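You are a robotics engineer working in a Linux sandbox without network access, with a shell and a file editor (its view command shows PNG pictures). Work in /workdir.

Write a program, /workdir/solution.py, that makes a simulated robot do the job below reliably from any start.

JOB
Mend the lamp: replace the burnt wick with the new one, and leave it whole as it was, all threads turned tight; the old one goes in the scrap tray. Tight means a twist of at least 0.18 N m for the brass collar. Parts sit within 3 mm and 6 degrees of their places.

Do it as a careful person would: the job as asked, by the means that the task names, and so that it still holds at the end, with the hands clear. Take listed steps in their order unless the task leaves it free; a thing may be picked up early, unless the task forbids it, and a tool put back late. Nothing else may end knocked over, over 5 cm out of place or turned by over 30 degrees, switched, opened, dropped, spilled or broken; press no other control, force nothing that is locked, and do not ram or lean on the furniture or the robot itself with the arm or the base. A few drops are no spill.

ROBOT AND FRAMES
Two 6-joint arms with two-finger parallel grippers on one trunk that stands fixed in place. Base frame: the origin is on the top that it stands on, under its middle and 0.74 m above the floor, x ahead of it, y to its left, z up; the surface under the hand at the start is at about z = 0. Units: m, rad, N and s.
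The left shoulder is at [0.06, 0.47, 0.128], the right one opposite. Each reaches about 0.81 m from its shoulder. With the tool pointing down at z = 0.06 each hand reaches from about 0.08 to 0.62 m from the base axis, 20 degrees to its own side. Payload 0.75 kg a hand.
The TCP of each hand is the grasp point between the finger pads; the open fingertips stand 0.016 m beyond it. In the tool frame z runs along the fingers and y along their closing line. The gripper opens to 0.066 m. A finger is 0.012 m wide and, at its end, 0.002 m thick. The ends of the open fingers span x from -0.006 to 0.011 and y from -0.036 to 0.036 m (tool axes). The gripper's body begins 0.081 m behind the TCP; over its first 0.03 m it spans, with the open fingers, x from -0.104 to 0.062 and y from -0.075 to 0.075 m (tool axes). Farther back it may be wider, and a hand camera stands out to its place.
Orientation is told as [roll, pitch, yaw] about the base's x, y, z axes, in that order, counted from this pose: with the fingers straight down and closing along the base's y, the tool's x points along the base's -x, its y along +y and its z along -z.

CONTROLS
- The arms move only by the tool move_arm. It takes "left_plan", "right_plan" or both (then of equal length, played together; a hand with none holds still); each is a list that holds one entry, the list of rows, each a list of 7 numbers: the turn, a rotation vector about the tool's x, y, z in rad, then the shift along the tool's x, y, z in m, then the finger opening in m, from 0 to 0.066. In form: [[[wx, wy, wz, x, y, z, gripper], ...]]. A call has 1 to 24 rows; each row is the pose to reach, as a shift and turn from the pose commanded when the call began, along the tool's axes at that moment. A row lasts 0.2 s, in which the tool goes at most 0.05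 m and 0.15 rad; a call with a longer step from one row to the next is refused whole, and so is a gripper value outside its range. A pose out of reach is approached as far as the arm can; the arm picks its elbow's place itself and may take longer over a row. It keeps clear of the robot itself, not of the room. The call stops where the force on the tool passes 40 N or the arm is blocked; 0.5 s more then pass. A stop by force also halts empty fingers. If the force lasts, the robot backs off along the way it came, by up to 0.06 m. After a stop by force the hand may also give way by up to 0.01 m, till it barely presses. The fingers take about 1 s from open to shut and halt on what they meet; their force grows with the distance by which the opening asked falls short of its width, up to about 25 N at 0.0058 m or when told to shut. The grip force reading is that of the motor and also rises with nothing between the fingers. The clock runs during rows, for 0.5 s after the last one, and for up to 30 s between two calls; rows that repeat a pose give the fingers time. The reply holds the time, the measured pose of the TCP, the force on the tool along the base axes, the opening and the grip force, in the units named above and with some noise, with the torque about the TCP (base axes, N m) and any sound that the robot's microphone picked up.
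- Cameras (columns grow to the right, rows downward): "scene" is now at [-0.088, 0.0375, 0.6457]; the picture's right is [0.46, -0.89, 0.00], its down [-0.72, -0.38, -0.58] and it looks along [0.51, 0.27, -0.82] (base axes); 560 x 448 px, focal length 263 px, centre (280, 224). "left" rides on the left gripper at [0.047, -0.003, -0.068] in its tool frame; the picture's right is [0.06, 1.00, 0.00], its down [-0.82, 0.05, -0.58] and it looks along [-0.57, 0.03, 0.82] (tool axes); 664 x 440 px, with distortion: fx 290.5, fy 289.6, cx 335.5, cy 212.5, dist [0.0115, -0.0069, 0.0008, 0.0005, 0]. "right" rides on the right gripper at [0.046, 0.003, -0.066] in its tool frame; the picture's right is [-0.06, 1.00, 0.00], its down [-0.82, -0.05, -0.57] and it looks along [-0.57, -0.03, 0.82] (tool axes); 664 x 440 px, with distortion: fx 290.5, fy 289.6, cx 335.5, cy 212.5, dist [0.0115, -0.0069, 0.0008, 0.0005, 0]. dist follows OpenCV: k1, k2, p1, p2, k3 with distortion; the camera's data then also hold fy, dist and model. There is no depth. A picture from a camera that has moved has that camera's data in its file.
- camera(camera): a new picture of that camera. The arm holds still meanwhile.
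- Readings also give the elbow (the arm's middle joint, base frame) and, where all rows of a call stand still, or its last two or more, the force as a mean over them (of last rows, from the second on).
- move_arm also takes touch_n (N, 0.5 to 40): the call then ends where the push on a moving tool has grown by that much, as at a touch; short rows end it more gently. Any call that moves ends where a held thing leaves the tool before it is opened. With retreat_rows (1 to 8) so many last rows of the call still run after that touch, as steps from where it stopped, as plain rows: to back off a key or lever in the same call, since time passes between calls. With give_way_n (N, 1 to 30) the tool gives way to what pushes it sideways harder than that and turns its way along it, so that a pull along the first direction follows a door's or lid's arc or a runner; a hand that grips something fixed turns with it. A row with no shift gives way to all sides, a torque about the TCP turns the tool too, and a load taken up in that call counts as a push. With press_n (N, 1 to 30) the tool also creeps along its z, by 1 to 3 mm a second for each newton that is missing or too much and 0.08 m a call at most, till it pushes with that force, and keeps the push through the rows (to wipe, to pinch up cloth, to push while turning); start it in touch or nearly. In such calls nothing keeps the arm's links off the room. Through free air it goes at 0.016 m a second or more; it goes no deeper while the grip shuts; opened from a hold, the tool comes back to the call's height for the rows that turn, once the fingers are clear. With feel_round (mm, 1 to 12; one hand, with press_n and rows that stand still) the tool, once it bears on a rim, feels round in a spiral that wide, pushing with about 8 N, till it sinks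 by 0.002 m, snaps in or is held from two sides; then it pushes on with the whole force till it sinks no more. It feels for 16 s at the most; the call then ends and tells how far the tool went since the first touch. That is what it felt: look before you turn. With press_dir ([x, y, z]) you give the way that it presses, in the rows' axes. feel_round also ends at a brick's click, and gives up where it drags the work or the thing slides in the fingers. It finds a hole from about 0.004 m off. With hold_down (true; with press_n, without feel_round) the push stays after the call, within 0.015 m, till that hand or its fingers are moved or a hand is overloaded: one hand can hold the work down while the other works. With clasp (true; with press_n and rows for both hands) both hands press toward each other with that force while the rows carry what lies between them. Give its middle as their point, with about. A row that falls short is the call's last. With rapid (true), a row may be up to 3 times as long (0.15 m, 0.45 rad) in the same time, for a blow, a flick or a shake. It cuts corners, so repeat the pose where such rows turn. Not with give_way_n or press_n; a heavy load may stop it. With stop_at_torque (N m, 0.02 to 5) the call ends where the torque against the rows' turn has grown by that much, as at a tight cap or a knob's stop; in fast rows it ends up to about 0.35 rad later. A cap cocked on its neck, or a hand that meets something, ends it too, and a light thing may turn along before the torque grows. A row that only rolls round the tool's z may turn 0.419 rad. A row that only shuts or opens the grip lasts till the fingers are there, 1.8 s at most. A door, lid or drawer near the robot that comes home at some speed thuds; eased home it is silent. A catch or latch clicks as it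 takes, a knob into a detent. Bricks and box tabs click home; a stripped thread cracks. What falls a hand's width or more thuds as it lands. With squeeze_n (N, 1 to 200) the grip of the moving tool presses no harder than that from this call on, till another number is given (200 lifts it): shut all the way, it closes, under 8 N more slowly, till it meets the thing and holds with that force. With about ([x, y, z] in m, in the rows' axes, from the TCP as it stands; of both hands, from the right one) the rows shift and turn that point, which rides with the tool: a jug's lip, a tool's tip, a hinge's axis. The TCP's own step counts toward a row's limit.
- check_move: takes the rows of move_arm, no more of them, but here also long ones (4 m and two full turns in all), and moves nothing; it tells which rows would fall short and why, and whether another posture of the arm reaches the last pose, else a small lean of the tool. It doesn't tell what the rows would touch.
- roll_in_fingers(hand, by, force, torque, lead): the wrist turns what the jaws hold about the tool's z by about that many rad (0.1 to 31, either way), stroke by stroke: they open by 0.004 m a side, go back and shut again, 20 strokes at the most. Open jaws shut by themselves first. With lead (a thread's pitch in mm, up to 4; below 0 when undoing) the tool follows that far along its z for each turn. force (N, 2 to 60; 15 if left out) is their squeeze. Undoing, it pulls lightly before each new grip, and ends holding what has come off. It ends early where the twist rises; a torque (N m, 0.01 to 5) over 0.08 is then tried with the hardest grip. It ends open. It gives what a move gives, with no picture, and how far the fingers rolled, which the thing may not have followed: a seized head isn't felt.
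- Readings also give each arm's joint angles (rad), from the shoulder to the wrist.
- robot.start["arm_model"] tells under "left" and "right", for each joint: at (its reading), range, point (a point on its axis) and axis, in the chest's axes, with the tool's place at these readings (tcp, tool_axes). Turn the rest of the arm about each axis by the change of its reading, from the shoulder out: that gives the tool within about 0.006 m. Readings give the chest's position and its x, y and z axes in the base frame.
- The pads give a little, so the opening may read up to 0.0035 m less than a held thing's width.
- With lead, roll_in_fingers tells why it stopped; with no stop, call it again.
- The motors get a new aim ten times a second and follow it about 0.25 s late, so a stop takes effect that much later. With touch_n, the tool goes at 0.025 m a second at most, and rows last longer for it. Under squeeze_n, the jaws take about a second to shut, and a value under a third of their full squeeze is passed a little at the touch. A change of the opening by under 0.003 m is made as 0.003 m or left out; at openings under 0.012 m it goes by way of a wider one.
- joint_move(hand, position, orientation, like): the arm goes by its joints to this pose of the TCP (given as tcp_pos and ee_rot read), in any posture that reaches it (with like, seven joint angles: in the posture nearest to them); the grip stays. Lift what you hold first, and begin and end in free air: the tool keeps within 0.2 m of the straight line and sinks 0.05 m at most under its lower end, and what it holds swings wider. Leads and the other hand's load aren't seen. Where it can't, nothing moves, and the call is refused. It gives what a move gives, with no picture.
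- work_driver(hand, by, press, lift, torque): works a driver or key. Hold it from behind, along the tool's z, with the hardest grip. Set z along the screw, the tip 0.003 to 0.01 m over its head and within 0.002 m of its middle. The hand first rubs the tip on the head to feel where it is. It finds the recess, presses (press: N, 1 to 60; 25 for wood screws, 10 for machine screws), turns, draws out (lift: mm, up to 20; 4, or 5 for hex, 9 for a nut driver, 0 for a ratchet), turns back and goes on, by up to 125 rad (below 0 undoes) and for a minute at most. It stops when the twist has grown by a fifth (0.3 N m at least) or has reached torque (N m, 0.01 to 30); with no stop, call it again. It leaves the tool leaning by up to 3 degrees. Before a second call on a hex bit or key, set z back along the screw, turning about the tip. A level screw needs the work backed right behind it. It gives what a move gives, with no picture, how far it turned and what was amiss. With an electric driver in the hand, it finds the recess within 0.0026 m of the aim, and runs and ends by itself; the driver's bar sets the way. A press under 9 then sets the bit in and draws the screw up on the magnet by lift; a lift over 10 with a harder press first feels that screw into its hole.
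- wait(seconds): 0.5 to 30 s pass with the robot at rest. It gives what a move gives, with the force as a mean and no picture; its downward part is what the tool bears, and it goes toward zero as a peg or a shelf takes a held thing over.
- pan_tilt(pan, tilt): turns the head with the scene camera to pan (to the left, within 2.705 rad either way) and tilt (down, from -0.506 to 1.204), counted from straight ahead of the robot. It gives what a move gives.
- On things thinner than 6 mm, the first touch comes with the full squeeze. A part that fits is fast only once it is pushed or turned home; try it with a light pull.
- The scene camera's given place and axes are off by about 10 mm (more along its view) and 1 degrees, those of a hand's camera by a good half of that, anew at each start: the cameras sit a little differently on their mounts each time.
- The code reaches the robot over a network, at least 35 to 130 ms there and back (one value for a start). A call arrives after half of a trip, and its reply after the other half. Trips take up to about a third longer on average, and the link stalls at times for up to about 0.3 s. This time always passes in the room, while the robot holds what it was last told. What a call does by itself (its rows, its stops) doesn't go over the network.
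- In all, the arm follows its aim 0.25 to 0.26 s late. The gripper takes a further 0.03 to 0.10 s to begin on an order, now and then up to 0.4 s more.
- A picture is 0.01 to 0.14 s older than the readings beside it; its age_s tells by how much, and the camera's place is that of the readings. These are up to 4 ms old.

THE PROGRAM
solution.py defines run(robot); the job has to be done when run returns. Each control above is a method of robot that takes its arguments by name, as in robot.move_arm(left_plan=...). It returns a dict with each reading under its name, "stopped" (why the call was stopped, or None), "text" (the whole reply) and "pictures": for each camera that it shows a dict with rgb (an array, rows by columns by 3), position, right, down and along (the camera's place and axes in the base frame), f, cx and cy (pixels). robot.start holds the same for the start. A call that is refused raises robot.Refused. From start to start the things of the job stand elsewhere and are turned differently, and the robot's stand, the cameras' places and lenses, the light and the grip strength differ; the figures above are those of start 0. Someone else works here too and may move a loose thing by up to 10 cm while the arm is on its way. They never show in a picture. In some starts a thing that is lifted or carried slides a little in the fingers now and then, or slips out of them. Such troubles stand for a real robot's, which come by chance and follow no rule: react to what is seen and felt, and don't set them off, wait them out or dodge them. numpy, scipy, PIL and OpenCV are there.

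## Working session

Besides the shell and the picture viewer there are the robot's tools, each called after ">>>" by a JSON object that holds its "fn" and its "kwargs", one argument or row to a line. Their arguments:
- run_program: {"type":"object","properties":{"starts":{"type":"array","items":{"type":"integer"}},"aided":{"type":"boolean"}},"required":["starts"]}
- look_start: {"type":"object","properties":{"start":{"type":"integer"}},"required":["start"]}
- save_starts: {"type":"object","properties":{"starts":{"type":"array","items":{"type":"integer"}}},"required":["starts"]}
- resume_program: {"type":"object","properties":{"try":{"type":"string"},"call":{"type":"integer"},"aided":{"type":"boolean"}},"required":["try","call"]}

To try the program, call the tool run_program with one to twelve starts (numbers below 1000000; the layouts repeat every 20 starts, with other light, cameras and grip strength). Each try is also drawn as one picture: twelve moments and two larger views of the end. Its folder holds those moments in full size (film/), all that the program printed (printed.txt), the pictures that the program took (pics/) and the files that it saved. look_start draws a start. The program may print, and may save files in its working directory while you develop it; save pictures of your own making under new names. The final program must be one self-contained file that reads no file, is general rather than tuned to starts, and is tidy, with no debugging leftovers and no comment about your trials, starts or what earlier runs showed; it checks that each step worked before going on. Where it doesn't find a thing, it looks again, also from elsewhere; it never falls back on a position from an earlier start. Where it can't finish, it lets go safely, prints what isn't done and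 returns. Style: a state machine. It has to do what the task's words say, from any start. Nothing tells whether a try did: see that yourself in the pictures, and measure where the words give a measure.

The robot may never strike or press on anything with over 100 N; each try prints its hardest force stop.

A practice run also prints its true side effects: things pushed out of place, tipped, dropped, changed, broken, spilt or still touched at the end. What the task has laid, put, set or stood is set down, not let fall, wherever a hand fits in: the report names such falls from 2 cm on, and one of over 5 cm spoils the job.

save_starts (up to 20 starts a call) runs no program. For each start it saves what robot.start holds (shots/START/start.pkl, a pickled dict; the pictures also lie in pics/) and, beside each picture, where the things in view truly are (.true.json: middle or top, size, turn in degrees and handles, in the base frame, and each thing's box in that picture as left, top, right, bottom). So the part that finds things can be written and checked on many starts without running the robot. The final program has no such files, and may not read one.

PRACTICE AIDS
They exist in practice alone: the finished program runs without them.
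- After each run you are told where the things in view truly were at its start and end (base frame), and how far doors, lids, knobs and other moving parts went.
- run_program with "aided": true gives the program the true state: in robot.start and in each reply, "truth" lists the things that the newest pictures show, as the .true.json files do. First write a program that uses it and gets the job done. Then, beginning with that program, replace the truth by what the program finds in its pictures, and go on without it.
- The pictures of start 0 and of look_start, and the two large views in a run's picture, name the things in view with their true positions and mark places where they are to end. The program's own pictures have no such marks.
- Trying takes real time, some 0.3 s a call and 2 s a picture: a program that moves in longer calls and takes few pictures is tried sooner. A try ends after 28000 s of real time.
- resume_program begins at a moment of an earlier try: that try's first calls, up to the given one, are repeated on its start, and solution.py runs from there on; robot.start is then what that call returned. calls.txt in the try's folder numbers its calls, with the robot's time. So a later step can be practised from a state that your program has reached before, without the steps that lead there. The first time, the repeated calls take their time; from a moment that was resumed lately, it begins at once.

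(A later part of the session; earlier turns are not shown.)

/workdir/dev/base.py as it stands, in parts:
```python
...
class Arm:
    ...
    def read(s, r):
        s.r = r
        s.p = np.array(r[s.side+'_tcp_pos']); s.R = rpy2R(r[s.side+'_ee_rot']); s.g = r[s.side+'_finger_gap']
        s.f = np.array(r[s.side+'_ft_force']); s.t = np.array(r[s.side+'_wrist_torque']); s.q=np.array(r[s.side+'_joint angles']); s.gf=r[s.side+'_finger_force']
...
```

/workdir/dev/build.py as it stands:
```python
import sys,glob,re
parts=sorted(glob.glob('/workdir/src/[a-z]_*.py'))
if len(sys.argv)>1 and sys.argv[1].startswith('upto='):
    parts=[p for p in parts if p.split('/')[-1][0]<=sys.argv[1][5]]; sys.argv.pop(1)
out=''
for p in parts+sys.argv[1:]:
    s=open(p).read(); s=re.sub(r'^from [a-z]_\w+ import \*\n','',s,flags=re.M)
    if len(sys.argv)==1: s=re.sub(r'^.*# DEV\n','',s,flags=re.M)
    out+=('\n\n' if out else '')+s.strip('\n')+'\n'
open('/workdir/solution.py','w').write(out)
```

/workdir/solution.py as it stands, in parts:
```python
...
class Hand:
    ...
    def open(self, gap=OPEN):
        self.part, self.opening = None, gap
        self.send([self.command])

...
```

```bash
cd /workdir && sed -n 520,890p src/e_job.py
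```

```text
            hand.move(goal.shifted(UP * height), step=0.005, free=False)
            above = hand.pose.p[2] - goal.p[2]
            if hand.bearing > 3.5 and above - height > 0.0005 or above - height > 0.005:
                return above
        raise Trouble(f"nothing bears the {hand.part.name}")

    def let_go(self, hand):
        """Ease off, open the fingers and rise clear of the part."""
        part, pose = hand.part, hand.pose
        top = (pose @ hand.held)(part.shape.hull)[:, 2].max()
        hand.relax()
        hand.open(part.opening)
        hand.move(pose.shifted(UP * (top + 0.035 - pose.p[2])), step=0.01)
        hand.opening = OPEN

    def set_down(self, hand, places):
        """Rest the held part at one of the places, and see that it stands."""
        part = hand.part
        place, spin, tilt = self.best_placing(hand, places)
        self.travel(hand, self.placing(hand, place + UP * 0.04, spin, tilt))
        self.see_load(hand)
        if not self.regrip:
            hand.move(self.placing(hand, place + UP * (0.009 if hand.slant < SLANT else 0.018), spin, tilt), step=0.008)
        self.lower(hand, self.placing(hand, place, spin, tilt), 0.025)
        pose = hand.pose @ hand.held
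        self.loose[part] = standing(pose, part.hold) if tilt <= part.slack + 0.1 else pose
        self.let_go(hand)
        self.see_loose(hand, part)

    def draw_out(self, part):
        hand = self.left
        self.fitted.remove(part)
        self.rise, self.askew = 0.0, False
        clear = self.lamp[2] + self.top() + 0.015
        hand.move(hand.pose.shifted(UP * (clear - (hand.pose @ hand.held).p[2])), step=0.008)

    def line_up(self, height, spin, nudge):
        """Bring the held part's foot onto the lamp's axis, but for nudge, at that height."""
        hand = self.left
        for _ in range(4):
            self.see_lamp(self.see_load(hand))
            if self.regrip:
                raise Trouble(f"the {hand.part.name} does not sit well in the fingers")
            foot = (hand.pose @ hand.held).p
            if apart(foot, self.lamp + nudge) < 0.0012:
                break
            level = max(height, foot[2] - self.lamp[2] - 0.004)
            hand.settle(self.placing(hand, self.lamp + nudge + UP * level, spin), 0.0008)
        hand.move(self.placing(hand, self.lamp + nudge + UP * height, spin), step=0.005)

    def wind_up(self, spin):
        """Roll the open fingers round the collar to the start of a stroke, centre them and grip."""
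        hand = self.left
        hand.roll(spin)
        for _ in range(3):
            goal = self.grasp_pose(hand, RING, standing(self.examine(RING), RING.hold), spin)
            miss = twist(hand.pose, goal)
            if np.linalg.norm(miss[:2]) < 0.0012 and abs(miss[2]) < 0.0025:
                break
            if np.linalg.norm(miss[:3]) > 0.012:
                raise Trouble("the lamp has moved")
            hand.settle(goal, 0.0008)
        hand.shut(RING)

    def twist_felt(self):
        """The twist that the left hand gives in the tightening sense, as a mean at rest."""
        self.left.send([self.left.command] * 3)
        return self.left.torque[2]

    def loosen(self):
        """Turn the gripped collar a little, pressing the lamp down until it stays behind."""
        hand = self.left
        for depth in (0.002, 0.005, 0.008):
            hand.press(depth)
            hand.roll(hand.spin + 0.15, 0.04)
            if self.twist_felt() > -0.2:
                hand.relax()
                return
        raise Trouble("the lamp turns with its collar")

    def pull_up(self):
        """Turn the seated collar in small steps, pressing the lamp down, until it takes the twist."""
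        hand = self.left
        hand.press(0.003)
        for _ in range(20):
            hand.send([hand.command @ Pose(turn(UP * 0.015))])
            if self.twist_felt() > TIGHT:
                return True
        return False

    def back_off(self, hand):
        """Release what is gripped but not carried, and rise clear of all things."""
        if hand.part is None and hand.opening == 0 and hand.gap > 0.006:
            hand.open(min(hand.gap + 0.02, OPEN))
        rise = self.floor(hand.pose, outline(hand), 0.025) - hand.pose.p[2]
        if rise > 0:
            hand.move(hand.pose.shifted(UP * rise), step=0.01)
        if hand.part is None:
            hand.opening = OPEN

    # ---- states

    def decide(self):
        part, self.steps = self.left.part, self.steps + 1
        if self.steps > 80:
            return self.give_up
        if self.lamp is None or self.tray is None:
            return self.survey
        if self.right.part:
            return self.pass_on
        if part is BURNT:
            return self.scrap
        if part:
            ready = part is self.wanted() and not self.regrip and self.left.slant < SLANT
            return self.fit if ready else self.park
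        if self.missing():
            return self.seek
        if self.askew or BURNT in self.fitted and not self.wanted():
            return self.unscrew if self.fitted[-1] is RING else self.lift_off
        if self.fitted == WHOLE[:2] and not self.tight:
            return self.tighten
        return self.pick_up if self.wanted() else self.finish

    def survey(self):
        """Find the lamp, the tray and the new wick from the head."""
        for hand in self.hands[::-1]:
            if abs(hand.pose.p[1]) < 0.28:
                hand.move(hand.upright([*RESTS[hand.side][:2], hand.pose.p[2]]))
        model = Stack((BASE, 0), *[(COLLAR, RING.seat)] * (RING in self.fitted))
        for picture in self.overviews():
            if self.lamp is None:
                fits = search(picture, picture.pose, model, [Pose()], TABLE, 0.33)
                if fits and fits[0].merit > 0.46:
                    self.lamp, self.scene = (picture.pose @ fits[0].pose).p * FLAT, picture
            if self.tray is None:
                self.tray = find_red(picture, picture.pose, TABLE + [0, 0.2, 0], 0.4)
            if self.lamp is not None and self.tray is not None:
                break
        else:
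            raise Trouble("the lamp or the scrap tray is not in sight")
        if FRESH in self.missing():
            specks, choices = find_specks(self.scene, self.scene.pose, TABLE, 0.45), []
            for fit in search(self.scene, self.scene.pose, FRESH.model, [Pose()], TABLE, 0.33):
                place = (self.scene.pose @ fit.pose).p * FLAT
                if fit.merit > 0.5 and apart(place, self.lamp) > 0.07 and self.on_table(place):
                    choices.append((fit.merit + 0.15 * any(apart(place, speck) < 0.012 for speck in specks), *place))
            if choices:
                self.loose[FRESH] = Pose(p=max(choices)[1:])
        return self.decide

    def seek(self):
        """Find a missing part: in the lamp if it was lost there, else on the table."""
        part = self.missing()[0]
        level = 0 if part is BURNT else WHOLE.index(part)
        if part in self.last and level == len(self.fitted) and apart(self.last[part], self.lamp) < 0.1:
            self.stand_aside(self.right)
            self.fitted.append(part)
            self.travel(self.left, self.left.upright(self.lamp + UP * (self.top() + 0.035)))
            try:
                self.check_seat(part)
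                return self.decide
            except Trouble:
                self.fitted.remove(part)
        checked, best = [], (None, 0.0)
        for lead in self.leads(part):
            for pose, _ in self.recognise(part, lead, 0.27, 0.2):
                place = part.middle(pose)
                if best[1] < 0.5 and all(apart(place, other) > 0.03 for other in checked):
                    checked.append(place)
                    best = max(best, self.confirm(part, pose), key=lambda found: found[1])
            if best[1] >= 0.5:
                break
        pose = best[0]
        if pose is None:
            raise Trouble(f"the {part.name} is nowhere to be seen", part, self.lamp)
        self.loose[part] = standing(pose, part.hold) if angle(pose.axis, UP) < 0.1 else pose
        return self.decide

    def lift_off(self):
        part = self.fitted[-1]
        self.stand_aside(self.right)
        self.grasp(self.left, part)
        self.draw_out(part)
        return self.decide

    def unscrew(self):
        hand = self.left
        self.stand_aside(self.right)
        self.reach_for(hand, RING)
        self.home = self.home or self.view
        for stroke in range(7):
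            self.wind_up(-STROKE)
            if self.rise < SEATED:
                self.loosen()
            if stroke or self.rise < THREAD - 0.0008:
                hand.roll(STROKE, 0.25)
                self.examine(RING)
            if self.rise > THREAD - 0.0008:
                start, rise = hand.pose, self.rise
                hand.move(start.shifted(UP * 0.004), step=0.002, free=False)
                pose = self.examine(RING)
                if self.rise > max(rise, THREAD) + 0.0015:
                    self.take_hold(hand, RING, pose)
                    self.draw_out(RING)
                    hand.roll(0.0, 0.25)
                    return self.decide
                hand.move(start, free=False)
            hand.open()
        raise Trouble("the collar does not come off")

    def park(self):
        self.set_down(self.left, self.free_places(self.left.part, [self.left]))
        return self.decide

    def scrap(self):
        hand = self.left
        self.travel(hand, self.vantage(hand, self.tray))
        tray = find_red(self.see_load(hand), hand.camera, self.tray, 0.22)
        if tray is None:
            raise Trouble("the scrap tray is not where it was", "tray")
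        self.tray = tray
        self.set_down(hand, [tray + UP * TRAY_FLOOR])
        return self.decide

    def pick_up(self):
        part = self.wanted()
        hand = self.hand_for(self.loose[part].p)
        try:
            self.grasp(hand, part)
        except Trouble as trouble:
            raise Trouble(str(trouble), part, part.middle(self.loose[part])) from trouble
        del self.loose[part]
        hand.move(hand.pose.shifted(UP * 0.025), step=0.008)
        return self.decide

    def pass_on(self):
        self.set_down(self.right, self.free_places(self.right.part, self.hands))
        self.stand_aside(self.right)
        return self.decide

    def fit(self):
        hand, part = self.left, self.left.part
        spin, seat = STROKE * (part is RING), part.seat + THREAD * (part is RING)
        room = hand.ceiling(self.lamp) - hand.held.p[2] - self.top()
        self.travel(hand, self.placing(hand, self.lamp + UP * (self.top() + np.clip(room, 0.016, 0.008 + SLIDE)), spin))
        self.line_up(self.top() + 0.006, spin, np.zeros(3))
        for nudge in 0.0015 * np.array([[0, 0, 0], [0, 0, 0], [1, 0, 0], [-1, 0, 0], [0, 1, 0], [0, -1, 0]]):
            self.line_up(part.entry + 0.004, spin, nudge)
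            above = self.lower(hand, self.placing(hand, self.lamp + nudge + UP * seat, spin), 0.008)
            if above < 0.0025:
                break
            hand.move(hand.pose.shifted(UP * max(part.entry + 0.008 - seat - above, 0.005)), step=0.005)
        else:
            self.regrip = True
            raise Trouble(f"the {part.name} does not go in")
        self.fitted.append(part)
        self.rise = seat - part.seat
        if part is RING:
            self.tight = False
            hand.relax()
            hand.open()
        else:
            self.let_go(hand)
            self.check_seat(part)
        return self.decide

    def tighten(self):
        hand = self.left
        if np.linalg.norm(hand.pose.p - self.lamp - UP * (self.seat(RING) + RING.hold)) > 0.008:
            self.stand_aside(self.right)
            self.reach_for(hand, RING)
        for _ in range(8):
            self.wind_up(STROKE)
            hand.press(0.0025)
            slack = 2 * np.pi * (self.rise - 0.0008) / PITCH
            running = slack < 0.5 or hand.roll(max(hand.spin - slack, -STROKE), 0.25, stop_at_torque=0.2)
            while running and hand.spin > 0.1 - STROKE:
                running = hand.roll(-STROKE, 0.05, stop_at_torque=0.18)
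            firm = not running and self.pull_up()
            hand.open()
            if firm:
                self.examine(RING)
                self.tight = self.rise < SEATED
            if self.tight:
                return self.put_back
        self.askew = True
        raise Trouble("the collar does not come tight")

    def put_back(self):
        """Slide the lamp, by its collar, back from where the turning has dragged it."""
        hand = self.left
        hand.roll(0.0)
        for _ in range(3):
            self.examine(RING)
            drift = (self.lamp_in(self.home or self.view) - self.lamp) * FLAT
            if not 0.0015 < np.linalg.norm(drift) < 0.03:
                break
            self.wind_up(0.0)
            hand.settle(hand.pose.shifted(drift), step=0.003)
            hand.relax()
            hand.open()
        hand.move(hand.pose.shifted(UP * 0.05), step=0.01)
        return self.decide

    def finish(self):
        self.stand_aside(self.right)
        self.travel(self.left, self.vantage(self.left, self.tray))
        self.see_loose(self.left, BURNT)
        if not self.scrapped():
            return self.decide
        print("The lamp is whole again with its new wick, and the burnt one is in the scrap tray.")
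        return None

    def recover(self, trouble):
        """The state that follows a trouble."""
        self.troubles.append(str(trouble))
        thing = getattr(trouble, "thing", None)
        self.last[thing] = getattr(trouble, "place", None)
        self.loose.pop(thing, None)
        self.lost.add(thing)
        hopeless = self.troubles.count(str(trouble)) > 4 or len(self.troubles) > 20
        return self.give_up if hopeless else self.retreat

    def retreat(self):
        """Rise clear, then forget what has to be found anew."""
        for hand in self.hands:
            self.back_off(hand)
        if self.fitted and self.fitted[-1] in self.lost:
            self.fitted.pop()
            self.rise, self.askew = 0.0, False
        if self.lost & {"lamp", "tray"}:
            for hand in self.hands:
                self.stand_aside(hand)
            self.lamp = None if "lamp" in self.lost else self.lamp
            self.tray = None if "tray" in self.lost else self.tray
        self.lost.clear()
        return self.decide

    def give_up(self):
        def put_away(hand):
            if hand.part and self.lamp is not None:
                self.set_down(hand, self.free_places(hand.part, [hand]))

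        for hand, step in product(self.hands, (self.back_off, put_away, put_away, Hand.open, self.stand_aside)):
            try:
                step(hand)
            except (Trouble, self.robot.Refused) as trouble:
                print("Trouble:", trouble)
        mounted = self.fitted if BURNT not in self.fitted else []
        undone = {"the burnt wick is not in the scrap tray": self.tray is None or not self.scrapped(),
                  **{f"the {part.name} has not been fitted": part not in mounted for part in WHOLE},
                  "the collar has not been tightened": not self.tight,
                  "the top part sits askew": self.askew}
        print("Not done:", "; ".join(what for what, holds in undone.items() if holds) or "the last check")
        return None


def run(robot):
    job = Mender(robot)
    state = job.survey
    while state:
        try:
            state = state()
        except (Trouble, robot.Refused) as trouble:
            print("Trouble:", trouble)
            state = job.recover(trouble)
```

```bash
cd /workdir && cat src/d_hand.py && cat dev/dbg.py && cat dev/sum.sh dev/log.sh
```

```text
from c_kin import *


OPEN = 0.066
STIFFNESS = np.array([125.0, 160.0])  # of shoulder and elbow, N m per rad


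class Trouble(Exception):
    """A step did not go as it should. Thing is what has to be looked for anew, starting at place."""

    def __init__(self, message, thing=None, place=None):
        super().__init__(message)
        self.thing, self.place = thing, place


class Hand:
    """One arm with its gripper and camera. Poses are true ones, as far as the
    arm's joint offsets are known from what its camera has seen."""

    def __init__(self, robot, side):
        self.robot, self.side = robot, side
        self.chain = Chain(robot.start, side)
        self.offsets = np.zeros(6)
        self.sightings, self.era = [], 0
        self.take(robot.start)
        self.command = self.chain.forward(self.angles - self.friction(self.read)[0])[0]
        self.doubt = np.full(6, 0.01 ** 2)  # variance of each joint's command
        self.opening = OPEN
        self.fingers = self.mount = None  # the tool in the camera's axes: as first seen, and as refitted
        self.part = None                  # what the hand holds
        self.grip = self.load = None      # its pose in the camera's axes: as it was taken, and as last seen

    def take(self, reply):
        self.reply = reply
        self.read = tool_pose(reply, self.side)
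        self.gap = reply[self.side + "_finger_gap"]
        self.force = np.array(reply[self.side + "_ft_force"])
        self.torque = np.array(reply[self.side + "_wrist_torque"])
        angles = np.array(reply[self.side + "_joint angles"])[self.chain.used]
        solved = self.chain.solve(self.read, angles)
        self.angles = angles if solved is None else solved

    @property
    def pose(self):
        return self.chain.forward(self.angles + self.offsets)[0]

    @property
    def camera(self):
        return self.pose @ self.mount.inv

    @property
    def held(self):
        """The held part's pose in the tool's axes."""
        return self.mount.inv @ self.load

    @property
    def slant(self):
        """How far the held part's axis is from the tool's."""
        return angle(self.held.axis, -UP)

    @property
    def spin(self):
        return self.angles[5]

    @property
    def bearing(self):
        """The upward push on the tool that the friction of shoulder and elbow does not explain."""
        _, J, joints = self.chain.forward(self.angles)
        levers = np.cross(J[3:, 1:3].T, joints[4] - joints[1:3])
        friction = STIFFNESS * self.friction(self.read)[1][1:3]
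        return ((levers @ self.force + friction) / np.minimum(levers[:, 2], -0.1)).max()

    def upright(self, at, spin=0.0):
        """The tool pointing down at a point, facing away from the shoulder but for spin."""
        away = np.asarray(at) - self.chain.shoulder
        return Pose(turn(UP * (np.arctan2(away[1], away[0]) + spin)) @ TOOL_DOWN, at)

    def spin_of(self, pose):
        facing = self.upright(pose.p).R[:, 1]
        return np.arctan2(np.cross(facing, pose.R[:, 1])[2], facing @ pose.R[:, 1])

    def radius(self, place):
        return np.linalg.norm((place - self.chain.shoulder)[:2])

    def ceiling(self, place):
        """How high the tool gets there, pointing down, with the elbow still bent."""
        return np.sqrt(max(0.6 ** 2 - self.radius(place) ** 2, 0)) - 0.07

    def reaches(self, place, spin, lean, back=0.0):
        """Whether the tool can lean that far over a place, go down to it and draw back,
        with wrist and elbow bent and all joints well within their stops."""
        rise = UP * np.clip(self.ceiling(place) - place[2], 0, 0.09)
        way = [self.upright(place + rise, spin * share) for share in np.linspace(0, 1, 6)]
        way += [way[-1] @ Pose(turn([0, lean * share, 0])) for share in np.linspace(0.2, 1, 5)]
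        way += [way[-1].shifted(-rise) @ Pose(p=-UP * by) for by in (0, back)]
        angles = np.r_[self.angles[:2], 1, 0, 1, 0]
        for pose in way:
            angles = self.chain.solve(pose, angles)
            if angles is None or min(angles[2], angles[4]) < 0.35:
                return False
            if np.abs(angles[:, None] - self.chain.limits).min() < 0.12:
                return False
        return True

    def friction(self, pose):
        """How far each joint sags behind its command, and how far it may stick to either side."""
        reach = self.radius(pose.p)
        return (np.array([0, 0.042 * reach - 0.0035, 0.007, 0, 0, 0]),
                np.array([0.003, 0.0228 * reach + 0.0022, 0.008, 0.0025, 0.004, 0.003]))

    def move(self, *goals, step=0.03, free=True, **options):
        """Go along straight lines through the goals, each joint's command leading by its
        friction. What is missed in free air is made up for in later moves."""
        here, start = self.pose, self.angles + self.offsets
        angles, reached, heading, commands = start, start, np.zeros(6), []
        for goal in goals:
            whole = twist(here, goal)
            count = max(1, int(np.ceil(max(np.linalg.norm(whole[:3]) / step, np.linalg.norm(whole[3:]) / 0.12))))
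            for k in range(1, count + 1):
                pose = twisted(here, whole * k / count)
                angles = self.chain.solve(pose, angles, 0.012)
                if angles is None:
                    raise Trouble(f"a pose is out of the {self.side} arm's reach")
                heading = np.where(np.abs(angles - reached) > 0.001, np.sign(angles - reached), heading)
                reached = np.where((angles - reached) * heading > 0, angles, reached)
                sag, play = self.friction(pose)
                aim = reached - self.offsets - sag + play * heading
                commands.append(self.chain.forward(aim)[0])
            here = goal
        self.follow(commands, **options)
        if free:
            surprise = self.angles + self.offsets - reached
            LOG(self, surprise, heading, reached - start, len(commands))  # DEV
            self.doubt += 0.0005 ** 2 + min(0.006 * np.linalg.norm((reached - start)[:5]), 0.004) ** 2
            self.doubt += np.maximum(np.abs(surprise) - 0.005, 0) ** 2
            gain = self.doubt / (self.doubt + 0.002 ** 2) * ((heading != 0) | (np.abs(surprise) > 0.005))
            self.doubt *= 1 - gain
            self.command = self.chain.forward(aim + gain * surprise)[0]

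    def relax(self):
        """Stay in place with no joint pushing."""
        self.move(self.pose, free=False)

    def press(self, depth):
        self.move(self.pose.shifted(-UP * depth), free=False)

    def follow(self, commands, **options):
        poses, last = [], self.command
        for command in commands:
            whole = twist(last, command)
            count = max(1, int(np.ceil(max(np.linalg.norm(whole[:3]) / 0.048, np.linalg.norm(whole[3:]) / 0.145))))
            poses += [twisted(last, whole * k / count) for k in range(1, count + 1)]
            last = command
        for first in range(0, len(poses), 24):
            if not self.send(poses[first:first + 24], **options):
                raise Trouble(f"the {self.side} arm stopped: {self.reply['stopped']}")

    def send(self, commands, **options):
        """One call. Tells whether it ran to its end."""
        start, steps = self.pose, [self.command.inv @ command for command in commands]
        rows = [np.r_[turn_of(step.R), step.p, self.opening].round(7).tolist() for step in steps]
        self.take(self.robot.move_arm(**{self.side + "_plan": [rows]}, **options))
        self.command = commands[-1]
        if self.reply["stopped"]:
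            self.command, self.doubt = self.read, np.full(6, 0.006 ** 2)
        if self.part and not self.part.fills(self.gap):
            part, self.part = self.part, None
            raise Trouble(f"the {part.name} slipped out of the fingers", part, (start.p + self.pose.p) / 2)
        return not self.reply["stopped"]

    def settle(self, goal, within=0.001, step=0.02):
        """Go to a pose and correct until the readings show it."""
        for _ in range(4):
            self.move(goal, step=step)
            miss = twist(self.pose, goal)
            if max(np.linalg.norm(miss[:2]), abs(miss[2]) / 2, np.linalg.norm(miss[3:5]) / 10) < within:
                break

    def roll(self, spin, step=0.4, **options):
        """Turn the last joint alone toward that reading, for one call."""
        by = np.clip(spin - self.spin, -24 * step, 24 * step)
        count = max(1, int(np.ceil(abs(by) / step - 1e-6)))
        return self.send([self.command @ Pose(turn(-UP * by * k / count)) for k in range(1, count + 1)], **options)

    def open(self, gap=OPEN):
        self.part, self.opening = None, gap
        self.send([self.command])

    def shut(self, part):
        self.relax()
        self.opening = 0.0
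        self.era += 1
        self.send([self.command], squeeze_n=part.squeeze)
        if not part.fills(self.gap):
            raise Trouble(f"the fingers missed the {part.name}", part, self.pose.p)

    def look(self):
        picture = Picture(self.robot.camera(camera=self.side)["pictures"][self.side])
        if self.mount is None:
            fit = find_fingers(picture, picture.pose.inv @ self.read, self.gap)
            if fit.support < 0.6:
                raise Trouble("the hand's camera does not show the fingers")
            self.fingers = self.mount = fit.pose
        for block in finger_blocks(self.gap):
            picture.cover(self.fingers(block))
        picture.slot = self.fingers, self.gap
        return picture

    def calibrate(self, name, seen, tilt_error):
        """Refit the joint offsets and the camera's mount to all the things that were
        seen upright on the table. Within one era a thing has not moved."""
        tool, J, _ = self.chain.forward(self.angles)
        thing = tool @ self.fingers.inv @ seen
        point = thing(UP * 0.06)
        turns = np.r_[J[3:].T, tool.R.T[:2], np.zeros((2, 3))]
        shifts = np.r_[J[:3].T, np.zeros((2, 3)), tool.R.T[:2]] + np.cross(turns, point - tool.p)
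        self.sightings.append(((name, self.era), self.angles[:5], np.c_[shifts, np.cross(turns, thing.axis)[:, :2]].T,
                               np.r_[UP * 0.06 - point, -thing.axis[:2]], tilt_error))
        names = sorted({sighting[0] for sighting in self.sightings})
        spreads = np.array([0.01, 0.02, 0.03, 0.06, 0.06, 0.03, 0.008, 0.008, 0.0005, 0.0005])
        rows = [np.c_[np.diag(1 / spreads), np.zeros((10, 2 * len(names) + 1))]]
        for name, angles, slopes, misses, tilt_error in self.sightings:
            places = np.zeros((5, 2 * len(names)))
            places[[0, 1], 2 * names.index(name) + np.arange(2)] = -1
            errors = np.r_[0.001, 0.001, 0.0015, tilt_error, tilt_error]
            errors *= 1 + 2 * np.linalg.norm(angles - self.angles[:5])
            rows.append(np.c_[slopes, places, misses] / errors[:, None])
        rows = np.vstack(rows)
        x = np.linalg.lstsq(rows[:, :-1], rows[:, -1], rcond=None)[0]
        self.offsets = x[:6]
        self.mount = self.fingers @ Pose(turn([*x[6:8], 0]), [*x[8:10], 0]).inv
import pickle,sys,traceback,builtins
def print(*a):
    with open('log.txt','a') as f: builtins.print(*a,file=f)
    if not str(a[0]).startswith((' ','STATE')): builtins.print(*a)
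np.set_printoptions(suppress=True,linewidth=200,precision=1,floatmode='fixed')
SHORT={'oil lamp base':'BASE','brass collar':'COL','flame cone':'CONE','glass chimney':'CHIM','new wick':'NEW','burnt wick':'OLD','scrap tray':'TRAY'}
class Spy:
    def __init__(s,r,n=0): s._r=r; s.start=r.start; s.Refused=r.Refused; s.n=n; s.views=0; s.truth={}; s.job=None; s.last=None; s.changes=''
    def __getattr__(s,name):
        if name.startswith('__'): raise AttributeError(name)
        def call(**kw):
            s.n+=1; r=getattr(s._r,name)(**kw); t=r.get('time',getattr(s,'_t',0) if '_t' in s.__dict__ else 0); s.dt=t-s.__dict__.get('_t',0); s._t=t
            t=[l for l in r['text'].split('\n') if l.strip() and not l.startswith(('left_','right_','chest','head','left joints','right joints','time','taken'))]
            t=[l for l in t if not l.startswith('stopped')]
            if t and name!='camera': print('   TEXT',s.n,t)
            ch=[]
            for x in r.get('truth',[]) or []:
                if x['name'] in SHORT and 'centre' in x:
                    v=(tuple(int(round(c*1000)) for c in x['centre'][:2]),int(round(x['foot_top_z'][0]*1000)),int(x['yaw']),int(x['tilt']))
                    if s.truth.get(x['name'])!=v: ch.append('%s%s z%d y%d t%d'%(SHORT[x['name']],*v))
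                    s.truth[x['name']]=v
            s.changes=' | '.join(ch)
            if name=='camera' and ch: print('      TRUE',s.changes)
            return r
        return call
_send=Hand.send
def send(h,commands,**o):
    try: return _send(h,commands,**o)
    finally:
        who=[f.name for f in traceback.extract_stack()[:-1] if f.name not in('run','<module>','follow','move','send','_run_code','_run_module_as_main','run_path','_run_module_code','wrapped')][-2:]
        print(f"  {h.robot.n} {h.side[0]} {'.'.join(who)} n={len(commands)} p={h.pose.p*1000} ax={np.degrees(h.pose.axis[:2])} s={h.spin:.2f} gap={h.gap*1000:.1f} b={h.bearing:.1f} tz={h.torque[2]:.2f} {(h.reply['stopped'] or '')[:60]} {o or ''}",('| '+h.robot.changes) if h.robot.changes else '')
Hand.send=send
_look=Hand.look
def look(h):
    pic=_look(h); r=h.robot; r.last=h
    pic.rec=dict(rgb=pic.rgb,free=np.packbits(pic.free),f=pic.f,centre=pic.centre,dist=pic.dist,cam=(h.camera.R,h.camera.p),mount=(h.mount.R,h.mount.p),gap=h.gap,fits=[],tag=str(r.n),n=r.n)
    return pic
Hand.look=look
NAMES={id(v):k for k,v in globals().items() if isinstance(v,Turned)}; NAMES.update({id(p.fallen.layers[0][0]):NAMES[id(p.shape)]+"_" for p in [BURNT]+WHOLE})
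_locate=locate
def locate(picture,model,guess,shift,tilt):
    F=_locate(picture,model,guess,shift,tilt)
    if hasattr(picture,'rec'):
        cam=Pose(*picture.rec['cam']); w=cam@F.pose; d=(w.p-(cam@guess).p)
        print(f"      [{picture.rec['n']}] {NAMES[id(model.layers[0][0])]} m={F.merit:.2f} s={F.support:.2f} n={F.count} at={w.p*1000} d={d*1000} tilt={np.degrees(w.axis[:2])}")
        picture.rec['fits'].append(([(NAMES[id(a)],z) for a,z in model.layers],[(NAMES[id(a)],z) for a,z in model.screens],(F.pose.R,F.pose.p),(guess.R,guess.p),F.merit))
        pickle.dump(picture.rec,open(f"v{picture.rec['n']:03d}.pkl",'wb'))
    return F
class P(pickle.Pickler):
    def persistent_id(s,o):
        if isinstance(o,Spy): return 'robot'
        if isinstance(o,Part): return [k for k,v in globals().items() if v is o][0]
    def reducer_override(s,o):
        if isinstance(o,(Pose,Hand,Chain,Picture,Mender)): return dict,(dict(CLS=type(o).__name__,**{k:v for k,v in o.__dict__.items()}),)
        return NotImplemented
def revive(o):
    if isinstance(o,dict) and 'CLS' in o:
        x=object.__new__(globals()[o['CLS']]); x.__dict__.update({k:revive(v) for k,v in o.items() if k!='CLS'}); return x
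    if isinstance(o,dict): return {k:revive(v) for k,v in o.items()}
    if isinstance(o,list): return [revive(v) for v in o]
    return o
def save(job): P(open(f'job{job.robot.n:03d}.pkl','wb')).dump(job)
def restore(robot,path):
    class U(pickle.Unpickler):
        def persistent_load(s,k): return robot if k=='robot' else globals()[k]
    job=revive(U(open(path,'rb')).load()); job.hands=(job.left,job.right); job.steps=0; return job
def begin(robot):
    if RESUME:
        spy=Spy(robot,int(RESUME[-7:-4])); return restore(spy,'/workdir/runs/'+RESUME)
    return Mender(Spy(robot))

_refine=refine
def refine(picture,model,pose,guess,pivot,shift,tilt,*a):
    F=_refine(picture,model,pose,guess,pivot,shift,tilt,*a)
    if sys._getframe(1).f_code.co_name=='see_load':
        cam=Pose(*picture.rec['cam']); w=cam@F.pose
        print(f"      [{picture.rec['n']}] kept s={F.support:.2f} at={w.p*1000} d={(w.p-(cam@guess).p)*1000} tilt={np.degrees(w.axis[:2])}")
    return F
_find_red=find_red
def find_red(picture,*a):
    r=_find_red(picture,*a); print('      RED',None if r is None else r*1000); return r
def run(robot):
    job=begin(robot); state=job.decide
    while state:
        try:
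            if state.__name__!='decide': print('STATE',state.__name__,'call',job.robot.n); save(job)
            state=state()
        except (Trouble,robot.Refused) as trouble:
            print('TROUBLE',job.robot.n,trouble); save(job)
            state=job.recover(trouble)
RESUME=None

def LOG(h,surprise,heading,moved,n):
    pickle.dump((h.robot.n,h.side,h.angles,surprise,heading,moved,n,h.doubt.copy(),h.force,h.radius(h.pose.p),h.pose.p[2],h.robot.dt),open('arm.pkl','ab'))
#!/bin/bash
# sum.sh runprefix : states, troubles, slides
for d in /workdir/runs/$1_*; do echo "== $(basename $d)"; python3 - $d <<'PY'
import sys,re
L=open(sys.argv[1]+'/log.txt').read().split('\n')
print(' '.join((l.split()[1]+l.split()[-1]) if l.startswith('STATE') else '['+l+']' for l in L if l.startswith(('STATE','TROUBLE','Trouble','Not'))))
prev={}
for l in L:
    m=re.match(r'\s+(\d+) ([lr]) (\S+) n=\d+ p=\[(.*?)\].*gap=([\d.]+)',l)
    if not m: continue
    n,side,who,p,gap=m.groups(); z=float(p.split()[2]); gap=float(gap)
    if 'shut' in who.split('.')[-1] or 'open' in who: prev={}
    for name,x,y,zz,t in re.findall(r'(\w+)\((-?\d+), (-?\d+)\) z(-?\d+) y-?\d+ t(\d+)',l):
        if name in('BASE','TRAY'): continue
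        w={'CHIM':36,'CONE':34,'COL':54,'NEW':14,'OLD':14}[name]
        if abs(gap-w)<2.5 and abs(int(x)-float(p.split()[0]))<30 and abs(int(y)-float(p.split()[1]))<30:
            h=z-int(zz); nom={'CHIM':110,'CONE':32,'COL':20,'NEW':52,'OLD':52}[name]
            if name in('CHIM','CONE') and abs(h-nom)>45: continue
            if abs(h-prev.get(name,nom))>7: print('   slide',n,who,name,round(prev.get(name,nom)),'->',round(h),'tilt',t)
            prev[name]=h
PY
done
#!/bin/bash
# log.sh run from to : compact lines between call numbers
python3 - "$@" <<'PY'
import sys,re
lo,hi=int(sys.argv[2]),int(sys.argv[3]); n=0; w=int(sys.argv[4]) if len(sys.argv)>4 else 170
for l in open(f'/workdir/runs/{sys.argv[1]}/log.txt'):
    m=re.match(r'\s+\[?(\d+)\]? ',l)
    if m: n=int(m.group(1))
    if lo<=n<=hi: print(re.sub(r'\{.*\}','',re.sub(r' +',' ',l.rstrip())).replace('[ ','[')[:w])
PY
```

```bash
cd /workdir && python3 dev/build.py dev/dbg.py && python3 -c "import ast;ast.parse(open('solution.py').read())" && echo ok
```

```text
ok
```

>>> {"fn": "run_program", "kwargs": {
  "starts": [39,40,41,42,43,44,45,46,47,48,49,50],
  "aided": true
}}

```text
start 39: the program ran to its end; ended at 536 s after 410 calls; force stops 0; side effects: none; picture: runs/031_start39/film.png
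truly, at the start (base frame, m): new wick middle [0.315, -0.063, 0.034], turned 20.0 degrees; flame cone middle [0.295, 0.05, 0.124], turned -90.0 degrees; glass chimney middle [0.295, 0.05, 0.174], turned -90.0 degrees; brass collar middle [0.295, 0.05, 0.105], turned -90.0 degrees; burnt wick middle [0.295, 0.05, 0.106], turned -90.0 degrees; lamp scrap top [0.255, 0.36, 0.004], turned -90.0 degrees; oil lamp base middle [0.295, 0.05, 0.05], turned -90.0 degrees; leaflet middle [0.518, 0.172, 0.133], turned -83.0 degrees; wick holder middle [0.235, -0.25, 0.017], turned -90.0 degrees; scrap tray middle [0.255, 0.36, 0.011], turned -90.0 degrees
truly, at the end (base frame, m): flame cone middle [0.295, 0.049, 0.124], turned -100.0 degrees; glass chimney middle [0.295, 0.049, 0.174], turned -90.0 degrees; brass collar middle [0.295, 0.049, 0.105], turned 6.0 degrees; burnt wick middle [0.251, 0.359, 0.038], turned -60.0 degrees; lamp scrap top [0.255, 0.36, 0.004], turned -90.0 degrees; scrap tray middle [0.255, 0.36, 0.011], turned -90.0 degrees; wick holder middle [0.235, -0.25, 0.017], turned -90.0 degrees; leaflet middle [0.518, 0.172, 0.133], turned -83.0 degrees; oil lamp base middle [0.295, 0.049, 0.05], turned -90.0 degrees
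The lamp is whole again with its new wick, and the burnt one is in the scrap tray.

start 40: the program ran to its end; ended at 300 s after 206 calls; force stops 0; side effects: none; picture: runs/031_start40/film.png
truly, at the start (base frame, m): new wick middle [0.294, 0.007, 0.034], turned -172.0 degrees; flame cone middle [0.295, 0.15, 0.124], turned -90.0 degrees; glass chimney middle [0.295, 0.15, 0.174], turned -90.0 degrees; brass collar middle [0.295, 0.15, 0.105], turned -90.0 degrees; burnt wick middle [0.295, 0.15, 0.106], turned -90.0 degrees; lamp scrap top [0.255, 0.46, 0.004], turned -90.0 degrees; scrap tray middle [0.255, 0.46, 0.011], turned -90.0 degrees; leaflet middle [0.513, 0.164, 0.133], turned -97.0 degrees; oil lamp base middle [0.295, 0.15, 0.05], turned -90.0 degrees; wick holder middle [0.235, -0.15, 0.017], turned -90.0 degrees
truly, at the end (base frame, m): new wick middle [0.35, 0.052, 0.017], turned 144.0 degrees; flame cone middle [0.123, 0.19, 0.018], turned -114.0 degrees; glass chimney middle [0.301, 0.289, 0.068], turned -77.0 degrees; brass collar middle [0.145, 0.091, 0.014], turned -157.0 degrees; burnt wick middle [0.258, 0.457, 0.038], turned -43.0 degrees; lamp scrap top [0.255, 0.46, 0.004], turned -90.0 degrees; scrap tray middle [0.255, 0.46, 0.011], turned -90.0 degrees; oil lamp base middle [0.294, 0.152, 0.05], turned -89.0 degrees; leaflet middle [0.513, 0.164, 0.133], turned -97.0 degrees; wick holder middle [0.235, -0.15, 0.017], turned -90.0 degrees
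TROUBLE 175 the new wick slipped out of the fingers
TROUBLE 198 there is no way to set the new wick down
TROUBLE 199 there is no way to set the new wick down
TROUBLE 200 there is no way to set the new wick down
TROUBLE 200 there is no way to set the new wick down
TROUBLE 200 there is no way to set the new wick down
Trouble: there is no way to set the new wick down
Trouble: there is no way to set the new wick down
Not done: the new wick has not been fitted; the brass collar has not been fitted; the flame cone has not been fitted; the glass chimney has not been fitted; the collar has not been tightened

start 41: the program ran to its end; ended at 550 s after 428 calls; force stops 0; side effects: none; picture: runs/031_start41/film.png
truly, at the start (base frame, m): new wick middle [0.178, -0.118, 0.034], turned -92.0 degrees; flame cone middle [0.295, 0.05, 0.124], turned -90.0 degrees; glass chimney middle [0.295, 0.05, 0.174], turned -90.0 degrees; brass collar middle [0.295, 0.05, 0.105], turned -90.0 degrees; burnt wick middle [0.295, 0.05, 0.106], turned -90.0 degrees; lamp scrap top [0.255, 0.36, 0.004], turned -90.0 degrees; oil lamp base middle [0.295, 0.05, 0.05], turned -90.0 degrees; leaflet middle [0.56, 0.157, 0.133], turned -104.0 degrees; scrap tray middle [0.255, 0.36, 0.011], turned -90.0 degrees; wick holder middle [0.235, -0.25, 0.017], turned -90.0 degrees
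truly, at the end (base frame, m): new wick middle [0.295, 0.05, 0.106], turned -74.0 degrees; flame cone middle [0.295, 0.051, 0.124], turned -90.0 degrees; glass chimney middle [0.295, 0.051, 0.174], turned -90.0 degrees; brass collar middle [0.296, 0.05, 0.105], turned -11.0 degrees; burnt wick middle [0.254, 0.36, 0.038], turned -58.0 degrees; lamp scrap top [0.255, 0.36, 0.004], turned -90.0 degrees; scrap tray middle [0.255, 0.36, 0.011], turned -90.0 degrees; wick holder middle [0.235, -0.25, 0.017], turned -90.0 degrees; oil lamp base middle [0.296, 0.05, 0.05], turned -90.0 degrees; leaflet middle [0.56, 0.157, 0.133], turned -104.0 degrees
The lamp is whole again with its new wick, and the burnt one is in the scrap tray.

start 42: the program ran to its end; ended at 446 s after 370 calls; force stops 0; side effects: none; picture: runs/031_start42/film.png
truly, at the start (base frame, m): new wick middle [0.208, 0.009, 0.034], turned 133.0 degrees; flame cone middle [0.295, 0.15, 0.124], turned -90.0 degrees; glass chimney middle [0.295, 0.15, 0.174], turned -90.0 degrees; brass collar middle [0.295, 0.15, 0.105], turned -90.0 degrees; lamp scrap top [0.255, 0.46, 0.004], turned -90.0 degrees; scrap tray middle [0.255, 0.46, 0.011], turned -90.0 degrees; oil lamp base middle [0.295, 0.15, 0.05], turned -90.0 degrees; leaflet middle [0.559, 0.186, 0.133], turned -91.0 degrees
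truly, at the end (base frame, m): flame cone middle [0.295, 0.15, 0.124], turned -90.0 degrees; glass chimney middle [0.295, 0.15, 0.174], turned -90.0 degrees; brass collar middle [0.295, 0.15, 0.105], turned -7.0 degrees; burnt wick middle [0.253, 0.46, 0.038], turned -41.0 degrees; lamp scrap top [0.255, 0.46, 0.004], turned -90.0 degrees; scrap tray middle [0.255, 0.46, 0.011], turned -90.0 degrees; oil lamp base middle [0.295, 0.15, 0.05], turned -90.0 degrees
The lamp is whole again with its new wick, and the burnt one is in the scrap tray.

start 43: the program ran to its end; ended at 529 s after 443 calls; force stops 0; side effects: none; picture: runs/031_start43/film.png
truly, at the start (base frame, m): new wick middle [0.325, -0.057, 0.034], turned -55.0 degrees; flame cone middle [0.295, 0.15, 0.124], turned -90.0 degrees; glass chimney middle [0.295, 0.15, 0.174], turned -90.0 degrees; brass collar middle [0.295, 0.15, 0.105], turned -90.0 degrees; lamp scrap top [0.255, 0.46, 0.004], turned -90.0 degrees; scrap tray middle [0.255, 0.46, 0.011], turned -90.0 degrees; leaflet middle [0.504, 0.262, 0.133], turned -94.0 degrees; oil lamp base middle [0.295, 0.15, 0.05], turned -90.0 degrees; wick holder middle [0.235, -0.15, 0.017], turned -90.0 degrees
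truly, at the end (base frame, m): flame cone middle [0.293, 0.15, 0.124], turned -82.0 degrees; glass chimney middle [0.294, 0.149, 0.174], turned -92.0 degrees; brass collar middle [0.294, 0.15, 0.105], turned -6.0 degrees; burnt wick middle [0.254, 0.456, 0.038], turned -43.0 degrees; lamp scrap top [0.255, 0.46, 0.004], turned -90.0 degrees; scrap tray middle [0.255, 0.46, 0.011], turned -90.0 degrees; leaflet middle [0.504, 0.262, 0.133], turned -94.0 degrees; oil lamp base middle [0.294, 0.15, 0.05], turned -94.0 degrees; wick holder middle [0.235, -0.15, 0.017], turned -90.0 degrees
TROUBLE 44 the flame cone slipped out of the fingers
The lamp is whole again with its new wick, and the burnt one is in the scrap tray.

start 44: the program ran to its end; ended at 509 s after 397 calls; force stops 0; side effects: none; picture: runs/031_start44/film.png
truly, at the start (base frame, m): new wick middle [0.049, -0.126, 0.034], turned 144.0 degrees; flame cone middle [0.295, 0.05, 0.124], turned -90.0 degrees; glass chimney middle [0.295, 0.05, 0.174], turned -90.0 degrees; brass collar middle [0.295, 0.05, 0.105], turned -90.0 degrees; burnt wick middle [0.295, 0.05, 0.106], turned -90.0 degrees; lamp scrap top [0.255, 0.36, 0.004], turned -90.0 degrees; oil lamp base middle [0.295, 0.05, 0.05], turned -90.0 degrees; scrap tray middle [0.255, 0.36, 0.011], turned -90.0 degrees; leaflet middle [0.583, 0.171, 0.133], turned -88.0 degrees; wick holder middle [0.235, -0.25, 0.017], turned -90.0 degrees
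truly, at the end (base frame, m): new wick middle [0.294, 0.05, 0.106], turned 71.0 degrees; flame cone middle [0.294, 0.051, 0.124], turned -91.0 degrees; glass chimney middle [0.294, 0.051, 0.174], turned -91.0 degrees; brass collar middle [0.294, 0.05, 0.105], turned 6.0 degrees; burnt wick middle [0.256, 0.364, 0.038], turned -55.0 degrees; lamp scrap top [0.255, 0.36, 0.004], turned -90.0 degrees; scrap tray middle [0.255, 0.36, 0.011], turned -90.0 degrees; wick holder middle [0.235, -0.25, 0.017], turned -90.0 degrees; oil lamp base middle [0.294, 0.05, 0.05], turned -88.0 degrees; leaflet middle [0.583, 0.171, 0.133], turned -88.0 degrees
The lamp is whole again with its new wick, and the burnt one is in the scrap tray.

start 45: the program ran to its end; ended at 478 s after 386 calls; force stops 0; side effects: none; picture: runs/031_start45/film.png
truly, at the start (base frame, m): new wick middle [0.14, -0.133, 0.034], turned -9.0 degrees; flame cone middle [0.295, 0.1, 0.124], turned -90.0 degrees; glass chimney middle [0.295, 0.1, 0.174], turned -90.0 degrees; brass collar middle [0.295, 0.1, 0.105], turned -90.0 degrees; burnt wick middle [0.295, 0.1, 0.106], turned -90.0 degrees; lamp scrap top [0.255, 0.41, 0.004], turned -90.0 degrees; oil lamp base middle [0.295, 0.1, 0.05], turned -90.0 degrees; leaflet middle [0.517, 0.161, 0.133], turned -98.0 degrees; scrap tray middle [0.255, 0.41, 0.011], turned -90.0 degrees; wick holder middle [0.235, -0.2, 0.017], turned -90.0 degrees
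truly, at the end (base frame, m): flame cone middle [0.294, 0.1, 0.124], turned -90.0 degrees; glass chimney middle [0.295, 0.1, 0.174], turned -90.0 degrees; brass collar middle [0.295, 0.1, 0.105], turned -12.0 degrees; burnt wick middle [0.255, 0.412, 0.038], turned -48.0 degrees; lamp scrap top [0.255, 0.41, 0.004], turned -90.0 degrees; scrap tray middle [0.255, 0.41, 0.011], turned -90.0 degrees; wick holder middle [0.235, -0.2, 0.017], turned -90.0 degrees; oil lamp base middle [0.295, 0.1, 0.05], turned -89.0 degrees; leaflet middle [0.517, 0.161, 0.133], turned -98.0 degrees
The lamp is whole again with its new wick, and the burnt one is in the scrap tray.

start 46: the program ran to its end; ended at 797 s after 550 calls; force stops 7, the hardest at 49 N; side effects: none; picture: runs/031_start46/film.png
truly, at the start (base frame, m): new wick middle [0.108, -0.109, 0.034], turned 54.0 degrees; flame cone middle [0.295, 0.05, 0.124], turned -90.0 degrees; glass chimney middle [0.295, 0.05, 0.174], turned -90.0 degrees; brass collar middle [0.295, 0.05, 0.105], turned -90.0 degrees; burnt wick middle [0.295, 0.05, 0.106], turned -90.0 degrees; lamp scrap top [0.255, 0.36, 0.004], turned -90.0 degrees; leaflet middle [0.492, 0.179, 0.133], turned -87.0 degrees; oil lamp base middle [0.295, 0.05, 0.05], turned -90.0 degrees; scrap tray middle [0.255, 0.36, 0.011], turned -90.0 degrees; wick holder middle [0.235, -0.25, 0.017], turned -90.0 degrees
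truly, at the end (base frame, m): flame cone middle [0.296, 0.049, 0.124], turned -89.0 degrees; glass chimney middle [0.295, 0.05, 0.174], turned -93.0 degrees; brass collar middle [0.296, 0.049, 0.105], turned 77.0 degrees; burnt wick middle [0.253, 0.36, 0.038], turned -58.0 degrees; lamp scrap top [0.255, 0.36, 0.004], turned -90.0 degrees; scrap tray middle [0.255, 0.36, 0.011], turned -90.0 degrees; wick holder middle [0.235, -0.25, 0.017], turned -90.0 degrees; leaflet middle [0.492, 0.179, 0.133], turned -87.0 degrees; oil lamp base middle [0.296, 0.049, 0.05], turned -92.0 degrees
TROUBLE 258 the left arm stopped: stopped in row 1 (left hand): the force on the tool passed its limit at 46 N (the readings are from after the stop); the commanded pose is now the measured one
TROUBLE 269 the left arm stopped: stopped in row 1 (left hand): the force on the tool passed its limit at 48 N (the readings are from after the stop); the commanded pose is now the measured one
TROUBLE 280 the left arm stopped: stopped in row 1 (left hand): the force on the tool passed its limit at 44 N (the readings are from after the stop); the commanded pose is now the measured one
TROUBLE 292 the left arm stopped: stopped in row 1 (left hand): the force on the tool passed its limit at 49 N (the readings are from after the stop); the commanded pose is now the measured one
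TROUBLE 302 the left arm stopped: stopped in row 2 (left hand): the force on the tool passed its limit at 40 N (the readings are from after the stop); the commanded pose is now the measured one
TROUBLE 313 the left arm stopped: stopped in row 1 (left hand): the force on the tool passed its limit at 40 N (the readings are from after the stop); the commanded pose is now the measured one
TROUBLE 324 the left arm stopped: stopped in row 1 (left hand): the force on the tool passed its limit at 42 N (the readings are from after the stop); the commanded pose is now the measured one
TROUBLE 344 the brass collar slipped out of the fingers
The lamp is whole again with its new wick, and the burnt one is in the scrap tray.

start 47: the program ran to its end; ended at 438 s after 361 calls; force stops 0; side effects: none; picture: runs/031_start47/film.png
truly, at the start (base frame, m): new wick middle [0.263, 0.016, 0.034], turned -14.0 degrees; flame cone middle [0.295, 0.15, 0.124], turned -90.0 degrees; glass chimney middle [0.295, 0.15, 0.174], turned -90.0 degrees; brass collar middle [0.295, 0.15, 0.105], turned -90.0 degrees; lamp scrap top [0.255, 0.46, 0.004], turned -90.0 degrees; scrap tray middle [0.255, 0.46, 0.011], turned -90.0 degrees; oil lamp base middle [0.295, 0.15, 0.05], turned -90.0 degrees; wick holder middle [0.235, -0.15, 0.017], turned -90.0 degrees
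truly, at the end (base frame, m): flame cone middle [0.294, 0.151, 0.124], turned -90.0 degrees; glass chimney middle [0.295, 0.151, 0.174], turned -91.0 degrees; brass collar middle [0.295, 0.151, 0.105], turned -4.0 degrees; burnt wick middle [0.255, 0.458, 0.038], turned -40.0 degrees; lamp scrap top [0.255, 0.46, 0.004], turned -90.0 degrees; scrap tray middle [0.255, 0.46, 0.011], turned -90.0 degrees; oil lamp base middle [0.295, 0.151, 0.05], turned -90.0 degrees; wick holder middle [0.235, -0.15, 0.017], turned -90.0 degrees
The lamp is whole again with its new wick, and the burnt one is in the scrap tray.

start 48: the program ran to its end; ended at 530 s after 429 calls; force stops 0; side effects: none; picture: runs/031_start48/film.png
truly, at the start (base frame, m): new wick middle [0.237, -0.131, 0.034], turned 116.0 degrees; flame cone middle [0.295, 0.05, 0.124], turned -90.0 degrees; glass chimney middle [0.295, 0.05, 0.174], turned -90.0 degrees; brass collar middle [0.295, 0.05, 0.105], turned -90.0 degrees; burnt wick middle [0.295, 0.05, 0.106], turned -90.0 degrees; lamp scrap top [0.255, 0.36, 0.004], turned -90.0 degrees; oil lamp base middle [0.295, 0.05, 0.05], turned -90.0 degrees; scrap tray middle [0.255, 0.36, 0.011], turned -90.0 degrees; wick holder middle [0.235, -0.25, 0.017], turned -90.0 degrees; leaflet middle [0.554, 0.176, 0.133], turned -85.0 degrees
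truly, at the end (base frame, m): flame cone middle [0.296, 0.05, 0.124], turned -95.0 degrees; glass chimney middle [0.296, 0.05, 0.174], turned -95.0 degrees; brass collar middle [0.296, 0.05, 0.105], turned -10.0 degrees; burnt wick middle [0.252, 0.361, 0.038], turned -59.0 degrees; lamp scrap top [0.255, 0.36, 0.004], turned -90.0 degrees; scrap tray middle [0.255, 0.36, 0.011], turned -90.0 degrees; wick holder middle [0.235, -0.25, 0.017], turned -90.0 degrees; oil lamp base middle [0.296, 0.05, 0.05], turned -90.0 degrees; leaflet middle [0.554, 0.176, 0.133], turned -85.0 degrees
The lamp is whole again with its new wick, and the burnt one is in the scrap tray.

start 49: the program ran to its end; ended at 524 s after 414 calls; force stops 0; side effects: none; picture: runs/031_start49/film.png
truly, at the start (base frame, m): new wick middle [0.338, -0.013, 0.034], turned 135.0 degrees; flame cone middle [0.295, 0.15, 0.124], turned -90.0 degrees; glass chimney middle [0.295, 0.15, 0.174], turned -90.0 degrees; brass collar middle [0.295, 0.15, 0.105], turned -90.0 degrees; burnt wick middle [0.295, 0.15, 0.106], turned -90.0 degrees; lamp scrap top [0.255, 0.46, 0.004], turned -90.0 degrees; oil lamp base middle [0.295, 0.15, 0.05], turned -90.0 degrees; scrap tray middle [0.255, 0.46, 0.011], turned -90.0 degrees; leaflet middle [0.53, 0.154, 0.133], turned -94.0 degrees
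truly, at the end (base frame, m): flame cone middle [0.294, 0.15, 0.124], turned -91.0 degrees; glass chimney middle [0.295, 0.149, 0.174], turned -91.0 degrees; brass collar middle [0.295, 0.15, 0.105], turned -7.0 degrees; burnt wick middle [0.252, 0.459, 0.038], turned -40.0 degrees; lamp scrap top [0.255, 0.46, 0.004], turned -90.0 degrees; scrap tray middle [0.255, 0.46, 0.011], turned -90.0 degrees; wick holder middle [0.235, -0.15, 0.017], turned -90.0 degrees; oil lamp base middle [0.295, 0.15, 0.05], turned -91.0 degrees
The lamp is whole again with its new wick, and the burnt one is in the scrap tray.

start 50: the program ran to its end; ended at 552 s after 444 calls; force stops 0; side effects: none; picture: runs/031_start50/film.png
truly, at the start (base frame, m): new wick middle [0.263, -0.082, 0.034], turned -28.0 degrees; flame cone middle [0.295, 0.1, 0.124], turned -90.0 degrees; glass chimney middle [0.295, 0.1, 0.174], turned -90.0 degrees; brass collar middle [0.295, 0.1, 0.105], turned -90.0 degrees; burnt wick middle [0.295, 0.1, 0.106], turned -90.0 degrees; lamp scrap top [0.255, 0.41, 0.004], turned -90.0 degrees; scrap tray middle [0.255, 0.41, 0.011], turned -90.0 degrees; oil lamp base middle [0.295, 0.1, 0.05], turned -90.0 degrees; leaflet middle [0.583, 0.224, 0.133], turned -97.0 degrees; wick holder middle [0.235, -0.2, 0.017], turned -90.0 degrees
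truly, at the end (base frame, m): flame cone middle [0.295, 0.1, 0.124], turned -91.0 degrees; glass chimney middle [0.296, 0.1, 0.174], turned -96.0 degrees; brass collar middle [0.295, 0.099, 0.105], turned -11.0 degrees; burnt wick middle [0.256, 0.411, 0.038], turned -47.0 degrees; lamp scrap top [0.255, 0.41, 0.004], turned -90.0 degrees; scrap tray middle [0.255, 0.41, 0.011], turned -90.0 degrees; wick holder middle [0.235, -0.2, 0.017], turned -90.0 degrees; oil lamp base middle [0.295, 0.099, 0.05], turned -91.0 degrees; leaflet middle [0.583, 0.224, 0.133], turned -97.0 degrees
The lamp is whole again with its new wick, and the burnt one is in the scrap tray.
```

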